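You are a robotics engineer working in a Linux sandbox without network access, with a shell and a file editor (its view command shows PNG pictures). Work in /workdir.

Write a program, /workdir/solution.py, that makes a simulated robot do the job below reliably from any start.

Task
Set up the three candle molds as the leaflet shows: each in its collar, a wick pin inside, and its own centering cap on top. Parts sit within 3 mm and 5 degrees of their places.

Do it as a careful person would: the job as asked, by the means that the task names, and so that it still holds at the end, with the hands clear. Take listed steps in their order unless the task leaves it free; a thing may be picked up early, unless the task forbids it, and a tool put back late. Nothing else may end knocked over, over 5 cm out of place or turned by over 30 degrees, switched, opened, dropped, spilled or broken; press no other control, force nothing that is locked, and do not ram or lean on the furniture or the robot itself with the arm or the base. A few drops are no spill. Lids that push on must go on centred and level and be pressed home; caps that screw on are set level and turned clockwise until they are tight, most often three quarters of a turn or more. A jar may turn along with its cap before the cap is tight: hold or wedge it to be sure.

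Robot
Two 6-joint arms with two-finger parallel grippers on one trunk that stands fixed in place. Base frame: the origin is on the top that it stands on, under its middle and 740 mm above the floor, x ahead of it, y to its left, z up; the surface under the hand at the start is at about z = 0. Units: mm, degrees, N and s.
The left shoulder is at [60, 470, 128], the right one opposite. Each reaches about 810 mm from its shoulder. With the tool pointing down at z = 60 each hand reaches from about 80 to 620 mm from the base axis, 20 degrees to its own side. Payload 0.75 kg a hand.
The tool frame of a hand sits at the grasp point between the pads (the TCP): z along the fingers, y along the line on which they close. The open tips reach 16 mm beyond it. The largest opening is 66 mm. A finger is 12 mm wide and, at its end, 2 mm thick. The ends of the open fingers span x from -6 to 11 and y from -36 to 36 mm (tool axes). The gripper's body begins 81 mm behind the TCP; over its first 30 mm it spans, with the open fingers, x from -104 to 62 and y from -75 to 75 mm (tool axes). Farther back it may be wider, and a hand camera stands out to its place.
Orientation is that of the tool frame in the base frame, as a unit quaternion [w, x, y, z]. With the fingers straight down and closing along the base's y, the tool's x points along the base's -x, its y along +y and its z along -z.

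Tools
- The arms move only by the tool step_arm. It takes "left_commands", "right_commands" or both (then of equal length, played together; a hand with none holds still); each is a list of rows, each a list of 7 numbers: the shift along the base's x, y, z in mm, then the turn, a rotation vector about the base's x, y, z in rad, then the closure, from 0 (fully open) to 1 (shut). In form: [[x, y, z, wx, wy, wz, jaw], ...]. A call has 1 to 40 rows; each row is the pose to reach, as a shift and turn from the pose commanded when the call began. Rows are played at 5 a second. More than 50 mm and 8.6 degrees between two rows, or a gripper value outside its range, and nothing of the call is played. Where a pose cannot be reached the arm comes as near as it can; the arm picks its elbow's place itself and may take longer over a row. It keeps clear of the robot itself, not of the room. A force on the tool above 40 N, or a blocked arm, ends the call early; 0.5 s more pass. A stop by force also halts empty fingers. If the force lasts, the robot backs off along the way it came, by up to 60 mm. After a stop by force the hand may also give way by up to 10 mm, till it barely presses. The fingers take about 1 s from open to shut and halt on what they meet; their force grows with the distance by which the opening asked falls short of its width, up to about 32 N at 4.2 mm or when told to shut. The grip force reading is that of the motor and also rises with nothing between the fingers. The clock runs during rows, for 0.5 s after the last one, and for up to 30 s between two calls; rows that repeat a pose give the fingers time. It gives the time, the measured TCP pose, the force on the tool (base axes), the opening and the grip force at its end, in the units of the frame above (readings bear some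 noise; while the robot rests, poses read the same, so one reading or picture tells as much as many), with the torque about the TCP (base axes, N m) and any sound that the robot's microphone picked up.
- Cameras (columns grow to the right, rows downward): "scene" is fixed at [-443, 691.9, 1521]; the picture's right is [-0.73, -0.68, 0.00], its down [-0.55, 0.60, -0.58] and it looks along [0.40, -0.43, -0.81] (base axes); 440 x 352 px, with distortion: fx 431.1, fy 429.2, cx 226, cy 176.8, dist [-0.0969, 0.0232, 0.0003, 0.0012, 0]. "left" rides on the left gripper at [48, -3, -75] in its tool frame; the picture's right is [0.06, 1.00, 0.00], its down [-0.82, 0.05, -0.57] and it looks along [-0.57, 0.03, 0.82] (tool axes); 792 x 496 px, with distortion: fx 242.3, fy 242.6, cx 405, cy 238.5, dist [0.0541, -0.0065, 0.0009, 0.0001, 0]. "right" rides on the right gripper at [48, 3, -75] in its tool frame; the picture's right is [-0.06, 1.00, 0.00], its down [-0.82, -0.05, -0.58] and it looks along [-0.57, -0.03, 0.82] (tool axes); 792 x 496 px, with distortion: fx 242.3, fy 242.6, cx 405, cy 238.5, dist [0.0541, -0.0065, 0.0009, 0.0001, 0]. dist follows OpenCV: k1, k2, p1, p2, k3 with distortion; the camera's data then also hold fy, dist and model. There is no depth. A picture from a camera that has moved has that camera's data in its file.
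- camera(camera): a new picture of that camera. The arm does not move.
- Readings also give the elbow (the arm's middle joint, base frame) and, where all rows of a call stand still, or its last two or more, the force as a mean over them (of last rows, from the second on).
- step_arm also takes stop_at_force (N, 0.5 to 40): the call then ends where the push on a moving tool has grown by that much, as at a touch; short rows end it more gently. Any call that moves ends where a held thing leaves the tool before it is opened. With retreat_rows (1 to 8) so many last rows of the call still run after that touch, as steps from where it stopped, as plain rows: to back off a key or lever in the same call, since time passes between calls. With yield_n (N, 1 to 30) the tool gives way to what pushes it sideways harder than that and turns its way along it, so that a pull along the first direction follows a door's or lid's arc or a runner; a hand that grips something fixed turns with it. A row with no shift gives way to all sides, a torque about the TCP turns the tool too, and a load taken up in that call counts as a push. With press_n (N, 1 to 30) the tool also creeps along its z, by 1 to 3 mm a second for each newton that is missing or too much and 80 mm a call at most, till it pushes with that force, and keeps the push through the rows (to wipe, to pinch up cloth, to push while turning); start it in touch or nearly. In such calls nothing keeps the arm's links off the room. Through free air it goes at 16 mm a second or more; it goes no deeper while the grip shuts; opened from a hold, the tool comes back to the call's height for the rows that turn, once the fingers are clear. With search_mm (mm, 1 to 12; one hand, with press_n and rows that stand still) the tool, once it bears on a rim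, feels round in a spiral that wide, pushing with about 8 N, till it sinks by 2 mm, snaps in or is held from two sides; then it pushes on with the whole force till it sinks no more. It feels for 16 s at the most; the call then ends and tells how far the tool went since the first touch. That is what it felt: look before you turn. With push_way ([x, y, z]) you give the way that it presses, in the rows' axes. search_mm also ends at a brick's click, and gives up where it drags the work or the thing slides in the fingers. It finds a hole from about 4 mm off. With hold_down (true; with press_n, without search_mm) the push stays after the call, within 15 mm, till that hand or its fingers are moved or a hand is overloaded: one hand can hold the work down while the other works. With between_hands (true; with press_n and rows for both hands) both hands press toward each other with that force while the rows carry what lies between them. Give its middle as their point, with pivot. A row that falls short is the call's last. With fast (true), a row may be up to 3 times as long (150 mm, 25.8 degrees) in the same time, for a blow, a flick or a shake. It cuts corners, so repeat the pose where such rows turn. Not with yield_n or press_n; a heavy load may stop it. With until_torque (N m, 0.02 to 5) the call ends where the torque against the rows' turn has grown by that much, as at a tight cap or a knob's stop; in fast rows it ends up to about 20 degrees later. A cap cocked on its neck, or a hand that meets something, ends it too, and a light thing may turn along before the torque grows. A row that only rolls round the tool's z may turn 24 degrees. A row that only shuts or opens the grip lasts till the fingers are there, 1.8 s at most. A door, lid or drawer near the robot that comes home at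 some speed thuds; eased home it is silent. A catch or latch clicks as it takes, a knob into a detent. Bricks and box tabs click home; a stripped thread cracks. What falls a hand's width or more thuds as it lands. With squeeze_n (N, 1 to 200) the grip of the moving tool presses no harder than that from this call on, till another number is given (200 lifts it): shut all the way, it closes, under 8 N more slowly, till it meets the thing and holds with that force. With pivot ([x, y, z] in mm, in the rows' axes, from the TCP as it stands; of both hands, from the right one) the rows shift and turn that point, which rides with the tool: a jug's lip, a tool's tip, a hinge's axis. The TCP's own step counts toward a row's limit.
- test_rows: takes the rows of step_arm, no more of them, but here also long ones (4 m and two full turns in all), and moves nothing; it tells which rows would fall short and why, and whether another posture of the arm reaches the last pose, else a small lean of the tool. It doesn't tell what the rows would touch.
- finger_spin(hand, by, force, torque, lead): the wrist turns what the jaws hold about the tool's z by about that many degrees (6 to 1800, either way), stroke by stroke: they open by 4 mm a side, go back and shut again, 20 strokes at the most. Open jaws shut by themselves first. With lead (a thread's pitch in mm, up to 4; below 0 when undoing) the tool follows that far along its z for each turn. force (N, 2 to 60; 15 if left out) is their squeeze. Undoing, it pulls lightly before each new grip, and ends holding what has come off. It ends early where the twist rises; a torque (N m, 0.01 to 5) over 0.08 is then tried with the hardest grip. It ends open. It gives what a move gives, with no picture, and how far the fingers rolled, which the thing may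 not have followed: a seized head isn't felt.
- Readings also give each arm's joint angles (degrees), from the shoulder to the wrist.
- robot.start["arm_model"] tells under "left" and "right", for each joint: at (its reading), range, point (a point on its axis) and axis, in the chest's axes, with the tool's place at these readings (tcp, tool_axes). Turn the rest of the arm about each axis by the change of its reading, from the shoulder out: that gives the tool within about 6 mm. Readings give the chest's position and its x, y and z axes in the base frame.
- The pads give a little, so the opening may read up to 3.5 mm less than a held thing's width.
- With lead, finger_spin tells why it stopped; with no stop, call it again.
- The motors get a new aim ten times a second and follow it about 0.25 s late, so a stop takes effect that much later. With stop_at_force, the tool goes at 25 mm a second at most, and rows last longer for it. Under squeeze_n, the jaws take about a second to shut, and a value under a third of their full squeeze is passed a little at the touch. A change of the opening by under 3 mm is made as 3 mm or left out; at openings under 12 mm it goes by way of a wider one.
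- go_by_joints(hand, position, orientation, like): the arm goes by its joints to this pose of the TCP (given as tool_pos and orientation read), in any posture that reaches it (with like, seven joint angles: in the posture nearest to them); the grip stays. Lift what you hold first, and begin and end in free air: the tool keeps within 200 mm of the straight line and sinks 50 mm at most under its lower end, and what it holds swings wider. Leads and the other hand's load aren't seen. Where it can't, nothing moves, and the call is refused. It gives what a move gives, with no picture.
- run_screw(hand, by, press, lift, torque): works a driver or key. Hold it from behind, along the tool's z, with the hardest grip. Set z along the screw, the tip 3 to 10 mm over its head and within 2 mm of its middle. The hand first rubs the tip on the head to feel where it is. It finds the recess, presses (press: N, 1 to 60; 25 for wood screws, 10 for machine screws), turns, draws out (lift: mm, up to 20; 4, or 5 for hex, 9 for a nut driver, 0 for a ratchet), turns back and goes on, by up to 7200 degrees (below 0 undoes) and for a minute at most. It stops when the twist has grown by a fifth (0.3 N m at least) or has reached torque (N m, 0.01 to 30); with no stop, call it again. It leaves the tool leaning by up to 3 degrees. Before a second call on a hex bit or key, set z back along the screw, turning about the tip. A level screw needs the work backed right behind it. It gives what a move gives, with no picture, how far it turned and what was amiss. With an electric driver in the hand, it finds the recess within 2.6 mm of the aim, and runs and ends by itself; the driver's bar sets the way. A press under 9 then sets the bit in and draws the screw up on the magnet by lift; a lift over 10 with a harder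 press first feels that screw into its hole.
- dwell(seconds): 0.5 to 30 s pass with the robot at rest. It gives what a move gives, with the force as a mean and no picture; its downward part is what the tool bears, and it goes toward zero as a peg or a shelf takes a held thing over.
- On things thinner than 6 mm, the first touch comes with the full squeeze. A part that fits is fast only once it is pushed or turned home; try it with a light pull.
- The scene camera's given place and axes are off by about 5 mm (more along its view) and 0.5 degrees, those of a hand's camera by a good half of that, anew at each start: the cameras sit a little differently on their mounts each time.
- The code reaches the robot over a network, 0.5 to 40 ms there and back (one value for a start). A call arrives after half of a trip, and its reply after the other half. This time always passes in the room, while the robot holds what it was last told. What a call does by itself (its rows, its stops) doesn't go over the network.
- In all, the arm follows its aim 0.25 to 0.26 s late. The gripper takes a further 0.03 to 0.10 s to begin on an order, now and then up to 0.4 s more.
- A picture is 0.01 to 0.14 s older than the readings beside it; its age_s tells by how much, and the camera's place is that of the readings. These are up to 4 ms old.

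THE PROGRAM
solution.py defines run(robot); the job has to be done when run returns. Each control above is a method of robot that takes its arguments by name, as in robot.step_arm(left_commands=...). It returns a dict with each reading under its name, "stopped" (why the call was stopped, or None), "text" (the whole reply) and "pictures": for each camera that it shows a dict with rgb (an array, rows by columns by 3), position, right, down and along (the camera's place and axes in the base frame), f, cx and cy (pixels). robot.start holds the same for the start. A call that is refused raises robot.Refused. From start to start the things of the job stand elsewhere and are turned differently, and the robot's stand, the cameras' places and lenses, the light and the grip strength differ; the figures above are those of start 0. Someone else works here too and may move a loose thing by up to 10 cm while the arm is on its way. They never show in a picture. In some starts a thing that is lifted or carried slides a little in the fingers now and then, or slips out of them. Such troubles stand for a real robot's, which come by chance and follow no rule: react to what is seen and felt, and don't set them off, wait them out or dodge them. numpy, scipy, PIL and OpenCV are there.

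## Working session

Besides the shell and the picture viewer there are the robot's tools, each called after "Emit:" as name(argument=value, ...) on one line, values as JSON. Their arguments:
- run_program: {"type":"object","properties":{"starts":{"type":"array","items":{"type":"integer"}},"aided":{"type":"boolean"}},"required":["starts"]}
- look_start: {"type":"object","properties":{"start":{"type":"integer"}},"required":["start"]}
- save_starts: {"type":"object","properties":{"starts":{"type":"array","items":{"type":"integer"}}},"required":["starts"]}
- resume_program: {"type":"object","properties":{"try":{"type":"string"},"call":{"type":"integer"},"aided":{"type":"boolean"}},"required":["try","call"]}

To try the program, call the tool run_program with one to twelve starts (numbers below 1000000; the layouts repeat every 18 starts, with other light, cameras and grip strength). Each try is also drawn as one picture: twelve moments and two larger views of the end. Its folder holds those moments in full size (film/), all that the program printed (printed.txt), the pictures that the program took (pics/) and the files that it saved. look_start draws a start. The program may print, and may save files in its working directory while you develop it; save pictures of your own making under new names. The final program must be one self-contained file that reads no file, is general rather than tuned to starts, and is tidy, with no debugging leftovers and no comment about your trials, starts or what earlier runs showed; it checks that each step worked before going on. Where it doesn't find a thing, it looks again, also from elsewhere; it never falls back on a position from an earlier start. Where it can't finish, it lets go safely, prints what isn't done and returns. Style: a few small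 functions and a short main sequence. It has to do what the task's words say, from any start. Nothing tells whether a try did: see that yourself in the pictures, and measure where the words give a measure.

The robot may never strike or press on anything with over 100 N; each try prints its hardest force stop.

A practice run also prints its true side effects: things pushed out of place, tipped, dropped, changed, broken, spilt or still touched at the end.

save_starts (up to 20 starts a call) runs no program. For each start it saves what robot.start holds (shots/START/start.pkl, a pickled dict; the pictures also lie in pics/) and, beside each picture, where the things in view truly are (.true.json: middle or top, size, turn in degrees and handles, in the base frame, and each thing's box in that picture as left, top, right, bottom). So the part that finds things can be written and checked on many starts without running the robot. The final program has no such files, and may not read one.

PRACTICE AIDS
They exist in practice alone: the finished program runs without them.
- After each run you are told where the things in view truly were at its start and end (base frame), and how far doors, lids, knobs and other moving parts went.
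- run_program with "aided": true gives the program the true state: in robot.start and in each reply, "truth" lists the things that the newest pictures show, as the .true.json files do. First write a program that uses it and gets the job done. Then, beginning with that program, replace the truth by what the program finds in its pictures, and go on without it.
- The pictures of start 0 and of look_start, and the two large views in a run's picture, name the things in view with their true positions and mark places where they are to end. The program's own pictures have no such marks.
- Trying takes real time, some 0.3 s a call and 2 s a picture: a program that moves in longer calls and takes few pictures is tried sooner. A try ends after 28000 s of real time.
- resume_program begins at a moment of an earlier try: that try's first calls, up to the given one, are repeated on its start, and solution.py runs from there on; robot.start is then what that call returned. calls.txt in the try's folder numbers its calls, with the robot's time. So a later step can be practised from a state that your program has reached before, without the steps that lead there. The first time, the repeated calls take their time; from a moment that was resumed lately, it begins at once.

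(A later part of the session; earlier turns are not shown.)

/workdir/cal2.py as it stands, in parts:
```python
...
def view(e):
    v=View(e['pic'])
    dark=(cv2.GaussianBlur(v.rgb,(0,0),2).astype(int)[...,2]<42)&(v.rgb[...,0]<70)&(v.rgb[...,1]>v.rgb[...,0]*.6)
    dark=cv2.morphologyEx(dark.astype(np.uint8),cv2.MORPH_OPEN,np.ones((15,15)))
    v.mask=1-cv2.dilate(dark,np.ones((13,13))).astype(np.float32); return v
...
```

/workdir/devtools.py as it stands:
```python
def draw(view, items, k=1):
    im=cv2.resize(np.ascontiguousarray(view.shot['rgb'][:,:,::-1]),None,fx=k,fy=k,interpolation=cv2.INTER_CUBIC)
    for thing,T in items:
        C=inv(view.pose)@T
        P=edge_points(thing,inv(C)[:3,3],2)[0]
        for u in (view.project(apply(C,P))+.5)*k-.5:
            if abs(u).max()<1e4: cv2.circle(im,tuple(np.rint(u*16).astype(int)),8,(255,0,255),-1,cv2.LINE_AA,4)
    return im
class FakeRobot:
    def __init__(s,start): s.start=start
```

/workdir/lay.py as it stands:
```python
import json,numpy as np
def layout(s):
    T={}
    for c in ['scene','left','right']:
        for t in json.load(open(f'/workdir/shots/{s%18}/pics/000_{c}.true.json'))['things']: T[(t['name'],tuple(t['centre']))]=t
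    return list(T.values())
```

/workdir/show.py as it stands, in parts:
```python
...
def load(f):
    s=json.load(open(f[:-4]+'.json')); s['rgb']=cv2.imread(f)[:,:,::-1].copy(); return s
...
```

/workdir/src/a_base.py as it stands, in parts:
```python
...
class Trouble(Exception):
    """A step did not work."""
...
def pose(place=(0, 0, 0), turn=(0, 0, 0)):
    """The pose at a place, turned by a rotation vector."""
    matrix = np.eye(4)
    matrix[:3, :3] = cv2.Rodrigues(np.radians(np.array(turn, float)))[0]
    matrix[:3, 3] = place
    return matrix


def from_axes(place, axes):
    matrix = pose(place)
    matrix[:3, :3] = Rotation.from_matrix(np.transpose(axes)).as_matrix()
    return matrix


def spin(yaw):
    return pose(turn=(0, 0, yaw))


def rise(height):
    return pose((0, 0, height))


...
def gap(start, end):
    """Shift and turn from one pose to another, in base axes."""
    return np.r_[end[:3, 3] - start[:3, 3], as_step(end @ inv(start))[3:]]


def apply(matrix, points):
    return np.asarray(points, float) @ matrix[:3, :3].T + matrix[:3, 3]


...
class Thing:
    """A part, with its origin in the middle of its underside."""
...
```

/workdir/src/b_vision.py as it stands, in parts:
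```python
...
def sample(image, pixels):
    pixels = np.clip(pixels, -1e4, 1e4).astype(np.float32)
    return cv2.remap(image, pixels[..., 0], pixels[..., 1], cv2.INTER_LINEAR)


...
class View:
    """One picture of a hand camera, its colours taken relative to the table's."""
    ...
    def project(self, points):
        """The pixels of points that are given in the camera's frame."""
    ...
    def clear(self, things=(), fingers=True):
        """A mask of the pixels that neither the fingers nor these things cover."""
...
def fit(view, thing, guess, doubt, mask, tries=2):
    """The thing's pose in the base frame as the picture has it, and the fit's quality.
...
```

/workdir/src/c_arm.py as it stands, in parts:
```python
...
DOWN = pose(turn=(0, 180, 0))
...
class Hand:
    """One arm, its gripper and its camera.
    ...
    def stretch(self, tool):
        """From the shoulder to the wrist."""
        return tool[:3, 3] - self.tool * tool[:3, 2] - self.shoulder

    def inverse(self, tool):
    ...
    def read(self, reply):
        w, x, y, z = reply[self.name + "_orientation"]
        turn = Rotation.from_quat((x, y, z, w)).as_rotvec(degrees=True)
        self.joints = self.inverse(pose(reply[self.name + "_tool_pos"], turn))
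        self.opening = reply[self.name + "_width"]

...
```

```bash
cd /workdir
python3 -c "
import json
d=json.load(open('shots/0/pics/000_scene.true.json')); print([k for k in d]); print({k:v for k,v in d.items() if k!='things'}); print(d['things'][:3])"
cat > tmp/cov.py <<'E'
import pickle,sys
exec(open('show.py').read().split("if __name__")[0]+open('src/d_plan.py').read())
from lay import layout
st=pickle.load(open('shots/0/start.pkl','rb')); R=FakeRobot(st)
xs,ys=np.meshgrid(np.arange(-300,700,4.),np.arange(-800,800,4.),indexing='ij')
best=np.full(xs.shape,90.)
P=eval(sys.argv[1])
for n in('left','right'):
    h=Hand(R,n)
    for x,y,z,yaw in P:
        T=pose((x,y*h.side,z),(0,0,yaw*h.side))@DOWN
        h.joints=h.inverse(T); print(h.joints.round(),norm(h.stretch(T)))
        v=View(h,st['pictures'][n]); m=v.clear(); ok=np.ones(xs.shape)
        for zz in(0,66):
            pl=np.stack([xs,ys,xs*0+zz],-1); ok*=sample(m,v.project(apply(inv(v.pose),pl)))>.9
        ok=cv2.erode(ok,np.ones((15,15)))
        c=v.pose[:3,3]; ang=np.degrees(np.arctan2(np.hypot(xs-c[0],ys-c[1]),c[2]))
        best=np.minimum(best,np.where(ok>0,ang,90))
im=cv2.applyColorMap(np.clip(best*4,0,255).astype(np.uint8),cv2.COLORMAP_JET); im[best==90]=0
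w=[]
for s in range(18):
    for t in layout(s):
        i,j=int((t['centre'][0]+300)/4),int((t['centre'][1]+800)/4)
        if 0<=i<250:
            cv2.circle(im,(j,i),5 if t['name']=='leaflet' else 2,(255,255,255),-1)
            if t['name']!='leaflet': w.append(best[i,j])
print(np.percentile(w,[50,90,99,100]))
cv2.imwrite('tmp/a.png',cv2.resize(im[::-1,::-1],None,fx=2,fy=2))
E
python3 tmp/cov.py "[(20,240,260,0),(220,130,260,0),(410,200,260,0),(290,470,260,0)]"
```

```text
['time_s', 'things']
{'time_s': 0.0}
[{'name': 'pouring plate', 'centre': [245.0, -71.0, 11.0], 'size': [300.0, 100.0, 21.0], 'yaw': 69.0, 'tilt': 0, 'foot_top_z': [0.0, 21.0], 'box': [189, 164, 262, 207]}, {'name': 'round mold', 'centre': [465.0, -242.0, 33.0], 'size': [46.0, 46.0, 66.0], 'yaw': 82.0, 'tilt': 0, 'foot_top_z': [0.0, 66.0], 'box': [211, 123, 221, 138]}, {'name': 'wick pin', 'centre': [407.0, 372.0, 51.0], 'size': [38.0, 38.0, 101.0], 'yaw': 5.0, 'tilt': 0, 'foot_top_z': [0.0, 101.0], 'box': [116, 218, 126, 234]}]
[-100.  102.   96.   -0.   96. -100.] 405.4072259812187
[-65.  75.  68.   0.  97. -65.] 501.0718699725488
[-38.  61.  48.   0. 102. -38.] 552.5622307738622
[  0. 103.  96.   0.  96.   0.] 403.5529938902535
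[100. 102.  96.   0.  96. 100.] 405.5059604200198
[65. 75. 68.  0. 97. 65.] 501.1956543468455
[ 38.  61.  48.  -0. 102.  38.] 552.6491508508474
[  0. 103.  96.   0.  96.   0.] 403.5382062905106
[23.74016026 90.         90.         90.        ]
```

View /workdir/tmp/a.png

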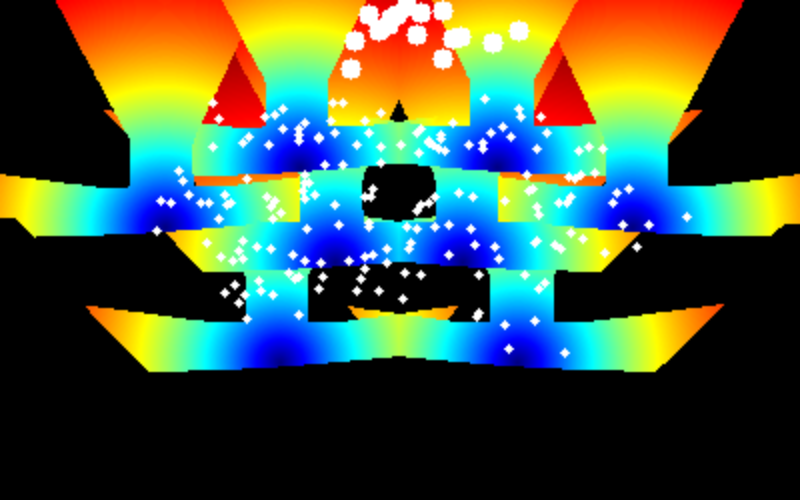

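```bash
cd /workdir; cat > tmp/cov2.py <<'E'
import pickle,sys
exec(open('show.py').read().split("if __name__")[0]+open('src/d_plan.py').read())
st=pickle.load(open('shots/0/start.pkl','rb')); R=FakeRobot(st)
xs,ys=np.meshgrid(np.arange(-200,680,20.),np.arange(-740,741,20.),indexing='ij')
r=np.hypot(xs-60,abs(ys)-470)
W=((xs>-40)&(xs<560)&(abs(ys)<630)&(r>150)&(r<640)&(np.hypot(xs,ys)>90))*np.where((xs>90)&(abs(ys)<520)&(xs<520),1,.4)
h=Hand(R,'left'); h.opening=float(sys.argv[2]); h.joints=h.inverse(DOWN@pose((-300,300,-200))); v=View(h,st['pictures']['left']); m=v.clear()
def tool(p):
    az,rad,z,yaw,tilt=p
    return pose((60,470,0),(0,0,az))@pose((rad,0,z),(0,0,yaw))@pose(turn=(0,-tilt,0))@DOWN
def cost1(p):
    T=tool(p)
    if norm(h.stretch(T))>585 or p[1]<200 or p[2]<250 or abs(p[3])>70 or p[4]<-15 or np.hypot(*T[:2,3])<190 or T[1,3]<110 or T[0,3]>430: return np.full(xs.shape,1500.)
    C=T@h.eye; ok=np.ones(xs.shape,bool)
    for d in((40,0,0),(-40,0,0),(0,40,0),(0,-40,0),(25,25,66),(-25,25,66),(25,-25,66),(-25,-25,66)):
        ok&=sample(m,v.project(apply(inv(C),np.stack([xs,ys,xs*0],-1)+d)))>.9
    c=C[:3,3]; d2=(xs-c[0])**2+(ys-c[1])**2+c[2]**2
    return np.where(ok,np.minimum(d2/c[2],1500),1500)
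def total(cs):
    b=np.min(cs,0); b=np.minimum(b,b[:,::-1]); return ((b/500)**3*W).sum()/W.sum(),b
rng=np.random.default_rng(0); N=int(sys.argv[1]); res=[]
for rep in range(3):
    P=np.array([[a,300,330,0,5] for a in np.linspace(-100,10,N)],float)+rng.normal(size=(N,5))*(8,20,20,15,5); cs=[cost1(p) for p in P]; e=total(cs)[0]
    for it in range(5000):
        i=rng.integers(N); p=P[i]+rng.normal(size=5)*(10,30,30,15,7)*rng.choice([.2,.5,1.5]); c2=list(cs); c2[i]=cost1(p); e2=total(c2)[0]
        if e2<e: P[i]=p; cs=c2; e=e2
    b=total(cs)[1]; print(round(e,2),np.percentile(b[W>0],[50,90,97]).round(),P.round().tolist())
E
(python3 tmp/cov2.py 4 66 > tmp/o1 & python3 tmp/cov2.py 4 0 > tmp/o2; wait; python3 tmp/cov2.py 3 0 > tmp/o3 & python3 tmp/cov2.py 5 66 > tmp/o4; wait); tail tmp/o?
```

```text
==> tmp/o1 <==
0.95 [479. 608. 679.] [[-54.0, 212.0, 356.0, 29.0, -13.0], [-61.0, 269.0, 299.0, -27.0, -15.0], [-31.0, 344.0, 306.0, -35.0, -15.0], [-5.0, 279.0, 335.0, 57.0, -7.0]]
0.94 [454. 641. 716.] [[-74.0, 278.0, 332.0, -13.0, -14.0], [-38.0, 312.0, 353.0, -13.0, -15.0], [-34.0, 315.0, 266.0, 41.0, -14.0], [15.0, 309.0, 324.0, 54.0, -8.0]]
0.89 [461. 624. 702.] [[-71.0, 347.0, 295.0, -31.0, -15.0], [-28.0, 413.0, 271.0, 23.0, 10.0], [-35.0, 303.0, 341.0, -43.0, -14.0], [12.0, 261.0, 376.0, 43.0, -10.0]]

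==> tmp/o2 <==
1.38 [527. 662. 753.] [[-42.0, 263.0, 435.0, -12.0, -7.0], [-62.0, 398.0, 328.0, -69.0, -2.0], [-43.0, 340.0, 399.0, -5.0, 7.0], [17.0, 319.0, 393.0, 69.0, -5.0]]
1.47 [518. 665. 747.] [[-93.0, 286.0, 398.0, -55.0, -9.0], [-48.0, 245.0, 427.0, -6.0, -4.0], [-38.0, 324.0, 366.0, 45.0, -2.0], [-18.0, 371.0, 366.0, 14.0, 7.0]]
1.4 [522. 676. 820.] [[-74.0, 280.0, 403.0, 65.0, 1.0], [-36.0, 398.0, 358.0, 24.0, 14.0], [-33.0, 366.0, 367.0, 15.0, -7.0], [-13.0, 206.0, 400.0, -33.0, -11.0]]

==> tmp/o3 <==
2.08 [ 564.  885. 1054.] [[-78.0, 294.0, 435.0, 57.0, 1.0], [-55.0, 345.0, 400.0, 20.0, 9.0], [-29.0, 378.0, 375.0, 28.0, 4.0]]
2.14 [ 602.  767. 1180.] [[-55.0, 307.0, 450.0, 5.0, 11.0], [-40.0, 282.0, 407.0, -7.0, -14.0], [-34.0, 311.0, 362.0, 47.0, -0.0]]
2.26 [ 594.  786. 1500.] [[-55.0, 328.0, 405.0, 7.0, 25.0], [-50.0, 328.0, 407.0, 9.0, -1.0], [-0.0, 223.0, 443.0, -47.0, -5.0]]

==> tmp/o4 <==
0.73 [426. 543. 598.] [[-97.0, 237.0, 291.0, 21.0, -14.0], [-59.0, 334.0, 251.0, -25.0, -15.0], [-41.0, 349.0, 260.0, -8.0, -15.0], [-23.0, 304.0, 276.0, 25.0, -15.0], [3.0, 273.0, 311.0, 43.0, -13.0]]
0.7 [427. 528. 640.] [[-94.0, 232.0, 300.0, 5.0, -10.0], [-43.0, 231.0, 336.0, 60.0, -15.0], [-53.0, 426.0, 257.0, 27.0, -14.0], [-29.0, 418.0, 283.0, 7.0, -2.0], [14.0, 273.0, 324.0, 1.0, -15.0]]
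0.71 [426. 560. 638.] [[-56.0, 429.0, 306.0, -52.0, 1.0], [-83.0, 263.0, 280.0, -19.0, -14.0], [-19.0, 385.0, 293.0, 43.0, -1.0], [-30.0, 278.0, 250.0, -39.0, -15.0], [-1.0, 326.0, 383.0, 53.0, -11.0]]
```

```bash
cd /workdir; sed '/^rng=/,$d' tmp/cov2.py > tmp/cov3.py; cat >> tmp/cov3.py <<'E'
res=[]
for z,tilt,r1,r2,a1,a2 in product((270,300,330),(-14,),(210,250),(320,350,380),[(-85,-35,15),(-90,-40,20),(-80,-20)],[(-65,-40,-15),(-70,-40,-5),(-65,-35,-5),(-70,-45,-20,10)]):
    P=[(a,r1,z,0,tilt) for a in a1]+[(a,r2,z,0,tilt) for a in a2]
    if len(P)>6: continue
    e,b=total([cost1(p) for p in P]); res.append((round(e,2),np.percentile(b[W>0],[50,90,97,99]).round().tolist(),z,r1,r2,a1,a2,max(h.inverse(tool(p))[4].round() for p in P)))
for r in sorted(res)[:8]: print(r)
E
python3 tmp/cov3.py 0 66
```

```text
(np.float64(0.85), [381.0, 548.0, 649.0, 1500.0], 270, 250, 380, (-90, -40, 20), (-65, -40, -15), np.float64(116.0))
(np.float64(0.89), [408.0, 549.0, 626.0, 1500.0], 300, 250, 380, (-90, -40, 20), (-65, -40, -15), np.float64(123.0))
(np.float64(0.93), [408.0, 549.0, 645.0, 1500.0], 300, 250, 380, (-85, -35, 15), (-65, -40, -15), np.float64(123.0))
(np.float64(0.93), [414.0, 588.0, 664.0, 1124.0], 300, 210, 350, (-90, -40, 20), (-65, -35, -5), np.float64(119.0))
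(np.float64(0.93), [418.0, 571.0, 632.0, 1500.0], 300, 210, 350, (-90, -40, 20), (-65, -40, -15), np.float64(119.0))
(np.float64(0.93), [439.0, 579.0, 627.0, 695.0], 330, 210, 380, (-90, -40, 20), (-65, -40, -15), np.float64(131.0))
(np.float64(0.94), [411.0, 571.0, 668.0, 1500.0], 300, 250, 350, (-90, -40, 20), (-65, -35, -5), np.float64(119.0))
(np.float64(0.94), [413.0, 552.0, 630.0, 1500.0], 300, 250, 350, (-90, -40, 20), (-65, -40, -15), np.float64(119.0))
```

```bash
cd /workdir; mkdir -p old; cp -r src old/src_v1; cat > src/c_arm.py <<'E'
# ---------------------------------------------------------------- the arms

DOWN = pose(turn=(0, 180, 0))
OPEN = 66
REACH = 596
FRICTION = np.array([0.17, 1.0, 0.45, 0.2, 0.25, 0.25])
SLACK = np.array([0.12, 0.22, 0.3, 0.1, 0.1, 0.3])
SHAKE = (1, -1, 1, -1, 0.6, -0.6, 0.3, -0.3, 0)


def camera_pose(shot):
    return from_axes(shot["position"], [shot["right"], shot["down"], shot["along"]])


class Hand:
    """One arm, its gripper and its camera.

    `joints` are the six angles as read, `aim` as commanded, and `offsets` what has to be added to
    the reading for the true angles. A joint's command has to be ahead of it by `bias`, and by
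    `band` more in the `way` it turns, to overcome its friction. `grip` is the tool's pose in the
    frame of the `load`.
    """

    def __init__(self, robot, name):
        self.robot, self.name, self.side = robot, name, 1 if name == "left" else -1
        model, start = robot.start["arm_model"][name], robot.start
        marks = np.array([model["point"][1], model["point"][3], model["point"][5], model["tcp"]])
        self.shoulder = marks[0] + start["chest position"]
        self.upper, self.fore, self.tool = norm(np.diff(marks, axis=0), axis=1)
        tool = from_axes(start[name + "_tool_pos"], model["tool_axes"])
        self.mount = self.eye = inv(tool) @ camera_pose(start["pictures"][name])
        self.joints = self.aim = self.inverse(tool)
        self.opening, self.jaw, self.push = start[name + "_width"], 0.0, 0.0
        self.offsets, self.bias, self.way, self.band = np.zeros(6), np.zeros(6), np.zeros(6), FRICTION
        self.load = self.grip = None

    def forward(self, joints):
        azimuth, lift, bend = joints[:3]
        wrist = pose()
        wrist[:3, :3] = Rotation.from_euler("XYX", joints[3:], degrees=True).as_matrix()
        return (pose(self.shoulder, (0, 0, azimuth)) @ pose(turn=(0, -lift, 0))
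                @ pose((self.upper, 0, 0), (0, bend, 0)) @ pose((self.fore, 0, 0)) @ wrist
                @ pose((self.tool, 0, 0), (0, 90, 0)))

    def stretch(self, tool):
        """From the shoulder to the wrist."""
        return tool[:3, 3] - self.tool * tool[:3, 2] - self.shoulder

    def inverse(self, tool):
        x, y, z = reach = self.stretch(tool)
        cosine = (reach @ reach - self.upper ** 2 - self.fore ** 2) / (2 * self.upper * self.fore)
        bend = np.arccos(np.clip(cosine, -1, 0.999))
        lift = np.arctan2(z, np.hypot(x, y)) + np.arctan2(self.fore * np.sin(bend),
                                                         self.upper + self.fore * np.cos(bend))
        azimuth, lift, bend = np.degrees([np.arctan2(y, x), lift, bend])
        wrist = inv(spin(azimuth) @ pose(turn=(0, bend - lift, 0))) @ tool @ pose(turn=(0, -90, 0))
        return np.r_[azimuth, lift, bend, Rotation.from_matrix(wrist[:3, :3]).as_euler("XYX", degrees=True)]

    def true_pose(self, joints):
        return self.forward(joints + self.offsets)

    @property
    def pose(self):
        return self.true_pose(self.joints)

    def drawn_in(self, tool):
        """The tool pose, moved toward the shoulder as far as the arm's reach demands."""
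        x, y, z = self.stretch(tool)
        share = min(1, np.sqrt(max(REACH ** 2 - z * z, 1)) / np.hypot(x, y))
        return pose(((share - 1) * x, (share - 1) * y, 0)) @ tool

    def look(self):
        shot = self.robot.camera(camera=self.name)["pictures"][self.name]
        self.joints = self.inverse(camera_pose(shot) @ inv(self.mount))
        return View(self, shot)

    def calibrate_camera(self, view):
        """Find how the camera sits on its mount from the fingers in its picture."""
        fingers = Thing("fingers", view.opening)
        tool, quality = fit(view, fingers, self.true_pose(view.joints), (2.5, 3, 0.25, 0.25),
                            view.clear(fingers=False), tries=5)
        return quality, inv(tool) @ view.pose

    def read(self, reply):
        w, x, y, z = reply[self.name + "_orientation"]
        turn = Rotation.from_quat((x, y, z, w)).as_rotvec(degrees=True)
        self.joints = self.inverse(pose(reply[self.name + "_tool_pos"], turn))
        self.opening, self.push = reply[self.name + "_width"], reply[self.name + "_wrist_force"][2]

    def play(self, aims):
        """Command these joint angles, one set per row."""
        for first in range(0, len(aims), 36):
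            start, part = self.forward(self.aim), aims[first:first + 36]
            steps = [gap(start, self.forward(aim)) for aim in part]
            rows = [[*step[:3].tolist(), *np.radians(step[3:]).tolist(), self.jaw] for step in steps]
            reply = self.robot.step_arm(**{self.name + "_commands": rows})
            self.read(reply)
            self.aim = part[-1]
            if reply["stopped"]:
                self.aim = self.joints
                raise Trouble(f"the {self.name} arm stopped: {reply['stopped']}")

    def follow(self, path):
        """Go through these true tool poses, each joint's command ahead by its friction."""
        aims, reached, aim, way = [], self.joints, self.aim, self.way
        for tool in path:
            goal = self.inverse(tool) - self.offsets
            moving = abs(goal - reached) > np.where((goal - reached) * way > 0, 0.02, SLACK)
            way = np.where(moving, np.sign(goal - reached), way)
            aim = np.where(moving, goal + self.bias + way * self.band, aim)
            reached = np.where(moving, goal, reached)
            aims.append(aim)
        before = self.joints
        self.play(aims)
        error = np.clip(reached - self.joints, -1.5, 1.5) * (reached != before)
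        turned_back = (way != self.way) & (abs(reached - before).max() < 12)
        band = np.clip(self.band + way * error * turned_back / 3, FRICTION / 2, FRICTION * 1.8)
        self.bias, self.band, self.way = self.bias + error - way * (band - self.band), band, way

    def move(self, *goals, pace=8):
        """Ease along straight lines through these tool poses, at up to `pace` mm per row."""
        starts = [self.pose, *goals[:-1]]
        steps = np.array([gap(start, goal) for start, goal in zip(starts, goals)])
        spans = np.maximum(norm(steps[:, :3], axis=1) / pace, norm(steps[:, 3:], axis=1) / min(5, pace / 3))
        marks, count = np.cumsum([0, *(spans + 1e-6)]), int(1.5 * spans.sum()) + 1
        shares = np.arange(1, count + 1) / count
        places = np.interp(shares ** 2 * (3 - 2 * shares) * marks[-1], marks, range(len(marks)))
        legs = np.minimum(places.astype(int), len(goals) - 1)
        self.follow([shifted(starts[leg], (place - leg) * steps[leg]) for leg, place in zip(legs, places)])

    def settle(self, goal):
        """Go straight to a tool pose, and correct while the readings are well off it."""
        for _ in range(3):
            self.move(goal)
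            if norm(gap(self.pose, goal)[:3]) < 2.2:
                break

    def trim(self, point, target, tolerance):
        """Shake the wrist past its stiction until a point of the tool is right over the target."""
        for _ in range(12):
            now = apply(self.pose, point)[:2]
            if norm(target[:2] - now) < tolerance:
                break
            slopes = [apply(self.true_pose(self.joints + step), point)[:2] - now for step in np.eye(6)[3:5]]
            change = np.linalg.solve(np.transpose(slopes), target[:2] - now)
            wrong = np.r_[0, 0, 0, abs(change) * norm(slopes, axis=1) > 0.6 * tolerance, 0]
            goal = self.joints + wrong * np.r_[0, 0, 0, change, 0]
            self.play([goal + self.bias + swing * wrong for swing in SHAKE])
            self.bias, self.way = self.bias + 0.5 * wrong * (goal - self.joints), np.zeros(6)

    def per_mm(self, tool):
        """The turn of the shoulder alone that lifts the tool by a millimetre."""
        return np.degrees(np.eye(6)[1] / norm((tool[:3, 3] - self.shoulder)[:2]))

    def dip(self, height):
        """Lower the tool to a height by the shoulder alone, which keeps it on its line.

        It ends early where the tool meets something, and gives how far it stays above the height.
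        """
        free, aim = 3, self.aim.copy()
        aim[1] = min(aim[1], self.joints[1] + self.bias[1] - 0.7 * self.band[1])
        for _ in range(14):
            before = self.pose[2, 3]
            step = np.clip(before - height, 1.5, 3)
            if before - height < 0.8:
                break
            aim = aim - step * self.per_mm(self.pose)
            self.play([aim])
            if before - self.pose[2, 3] > 0.75 * step:
                free, self.way[1] = min(self.push, free + 1), -1
                self.bias[1] = aim[1] - self.joints[1] + self.band[1]
            elif self.push > free + 5:
                break
        return self.pose[2, 3] - height

    def set_jaws(self, opening):
        self.jaw = 1 - opening / OPEN
        self.aim = self.joints + self.bias
        self.play([self.aim] * 7)


E
python3 - <<'E'
s=open('/workdir/src/a_base.py').read()
s=s.replace('''def apply(matrix, points):''','''def shifted(start, step):
    """The pose that a shift and turn, in base axes, leads to."""
    return pose(start[:3, 3] + step[:3], step[3:]) @ pose(-start[:3, 3]) @ start


def apply(matrix, points):''')
open('/workdir/src/a_base.py','w').write(s)
E
cat > tmp/exp5.py <<'E'
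import pickle
def station(hand, azimuth, radius, height, tilt=-14, yaw=0):
    return pose((*hand.shoulder[:2],0),(0,0,azimuth))@pose((radius,0,height),(0,0,yaw))@pose(turn=(0,-tilt,0))@DOWN
def go(h,goal):
    a,b=h.joints+h.offsets,h.inverse(goal); z0,z1=h.pose[2,3],goal[2,3]; P=[]
    for s in np.linspace(0,1,15)[1:]:
        T=h.forward(a+s*(b-a)); T[2,3]=z0+s*(z1-z0); P.append(h.drawn_in(T))
    h.move(*P,pace=25)
def run(robot):
    np.set_printoptions(suppress=True, precision=2, linewidth=200)
    hands=[Hand(robot,n) for n in('left','right')]; log=[]; truth={}
    def snap(h,tag):
        r=robot.camera(camera=h.name); log.append((h.name,tag,r['pictures'][h.name],h.opening,r['truth']))
        print(h.name,tag,h.aim-h.joints,h.way,h.push)
    for h in hands: h.move(h.drawn_in(rise(270-h.pose[2,3])@h.pose),pace=25); go(h,station(h,20*h.side,250,280))
    for h in hands:
        for az,r in((20,250),(-15,380),(-40,250),(-40,380),(-65,380),(-90,250)):
            go(h,station(h,az*h.side,r,280)); snap(h,'survey')
        t=[t for l in log for t in l[4] if 'plate' in t['name']][0]; P=pose((*t['centre'][:2],0),(0,0,t['yaw']))
        for x,yaw in((-60,-25),(60,25)):
            d=apply(P,(x,0,0))-h.shoulder
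            go(h,h.drawn_in(station(h,np.degrees(np.arctan2(d[1],d[0])),np.hypot(*d[:2]),175,0,yaw))); snap(h,'plate')
        go(h,station(h,20*h.side,250,280))
    pickle.dump((robot.start,log),open('survey.pkl','wb'))
E
cat src/a_base.py src/b_vision.py src/c_arm.py tmp/exp5.py > solution.py
```

```text
(no output)
```

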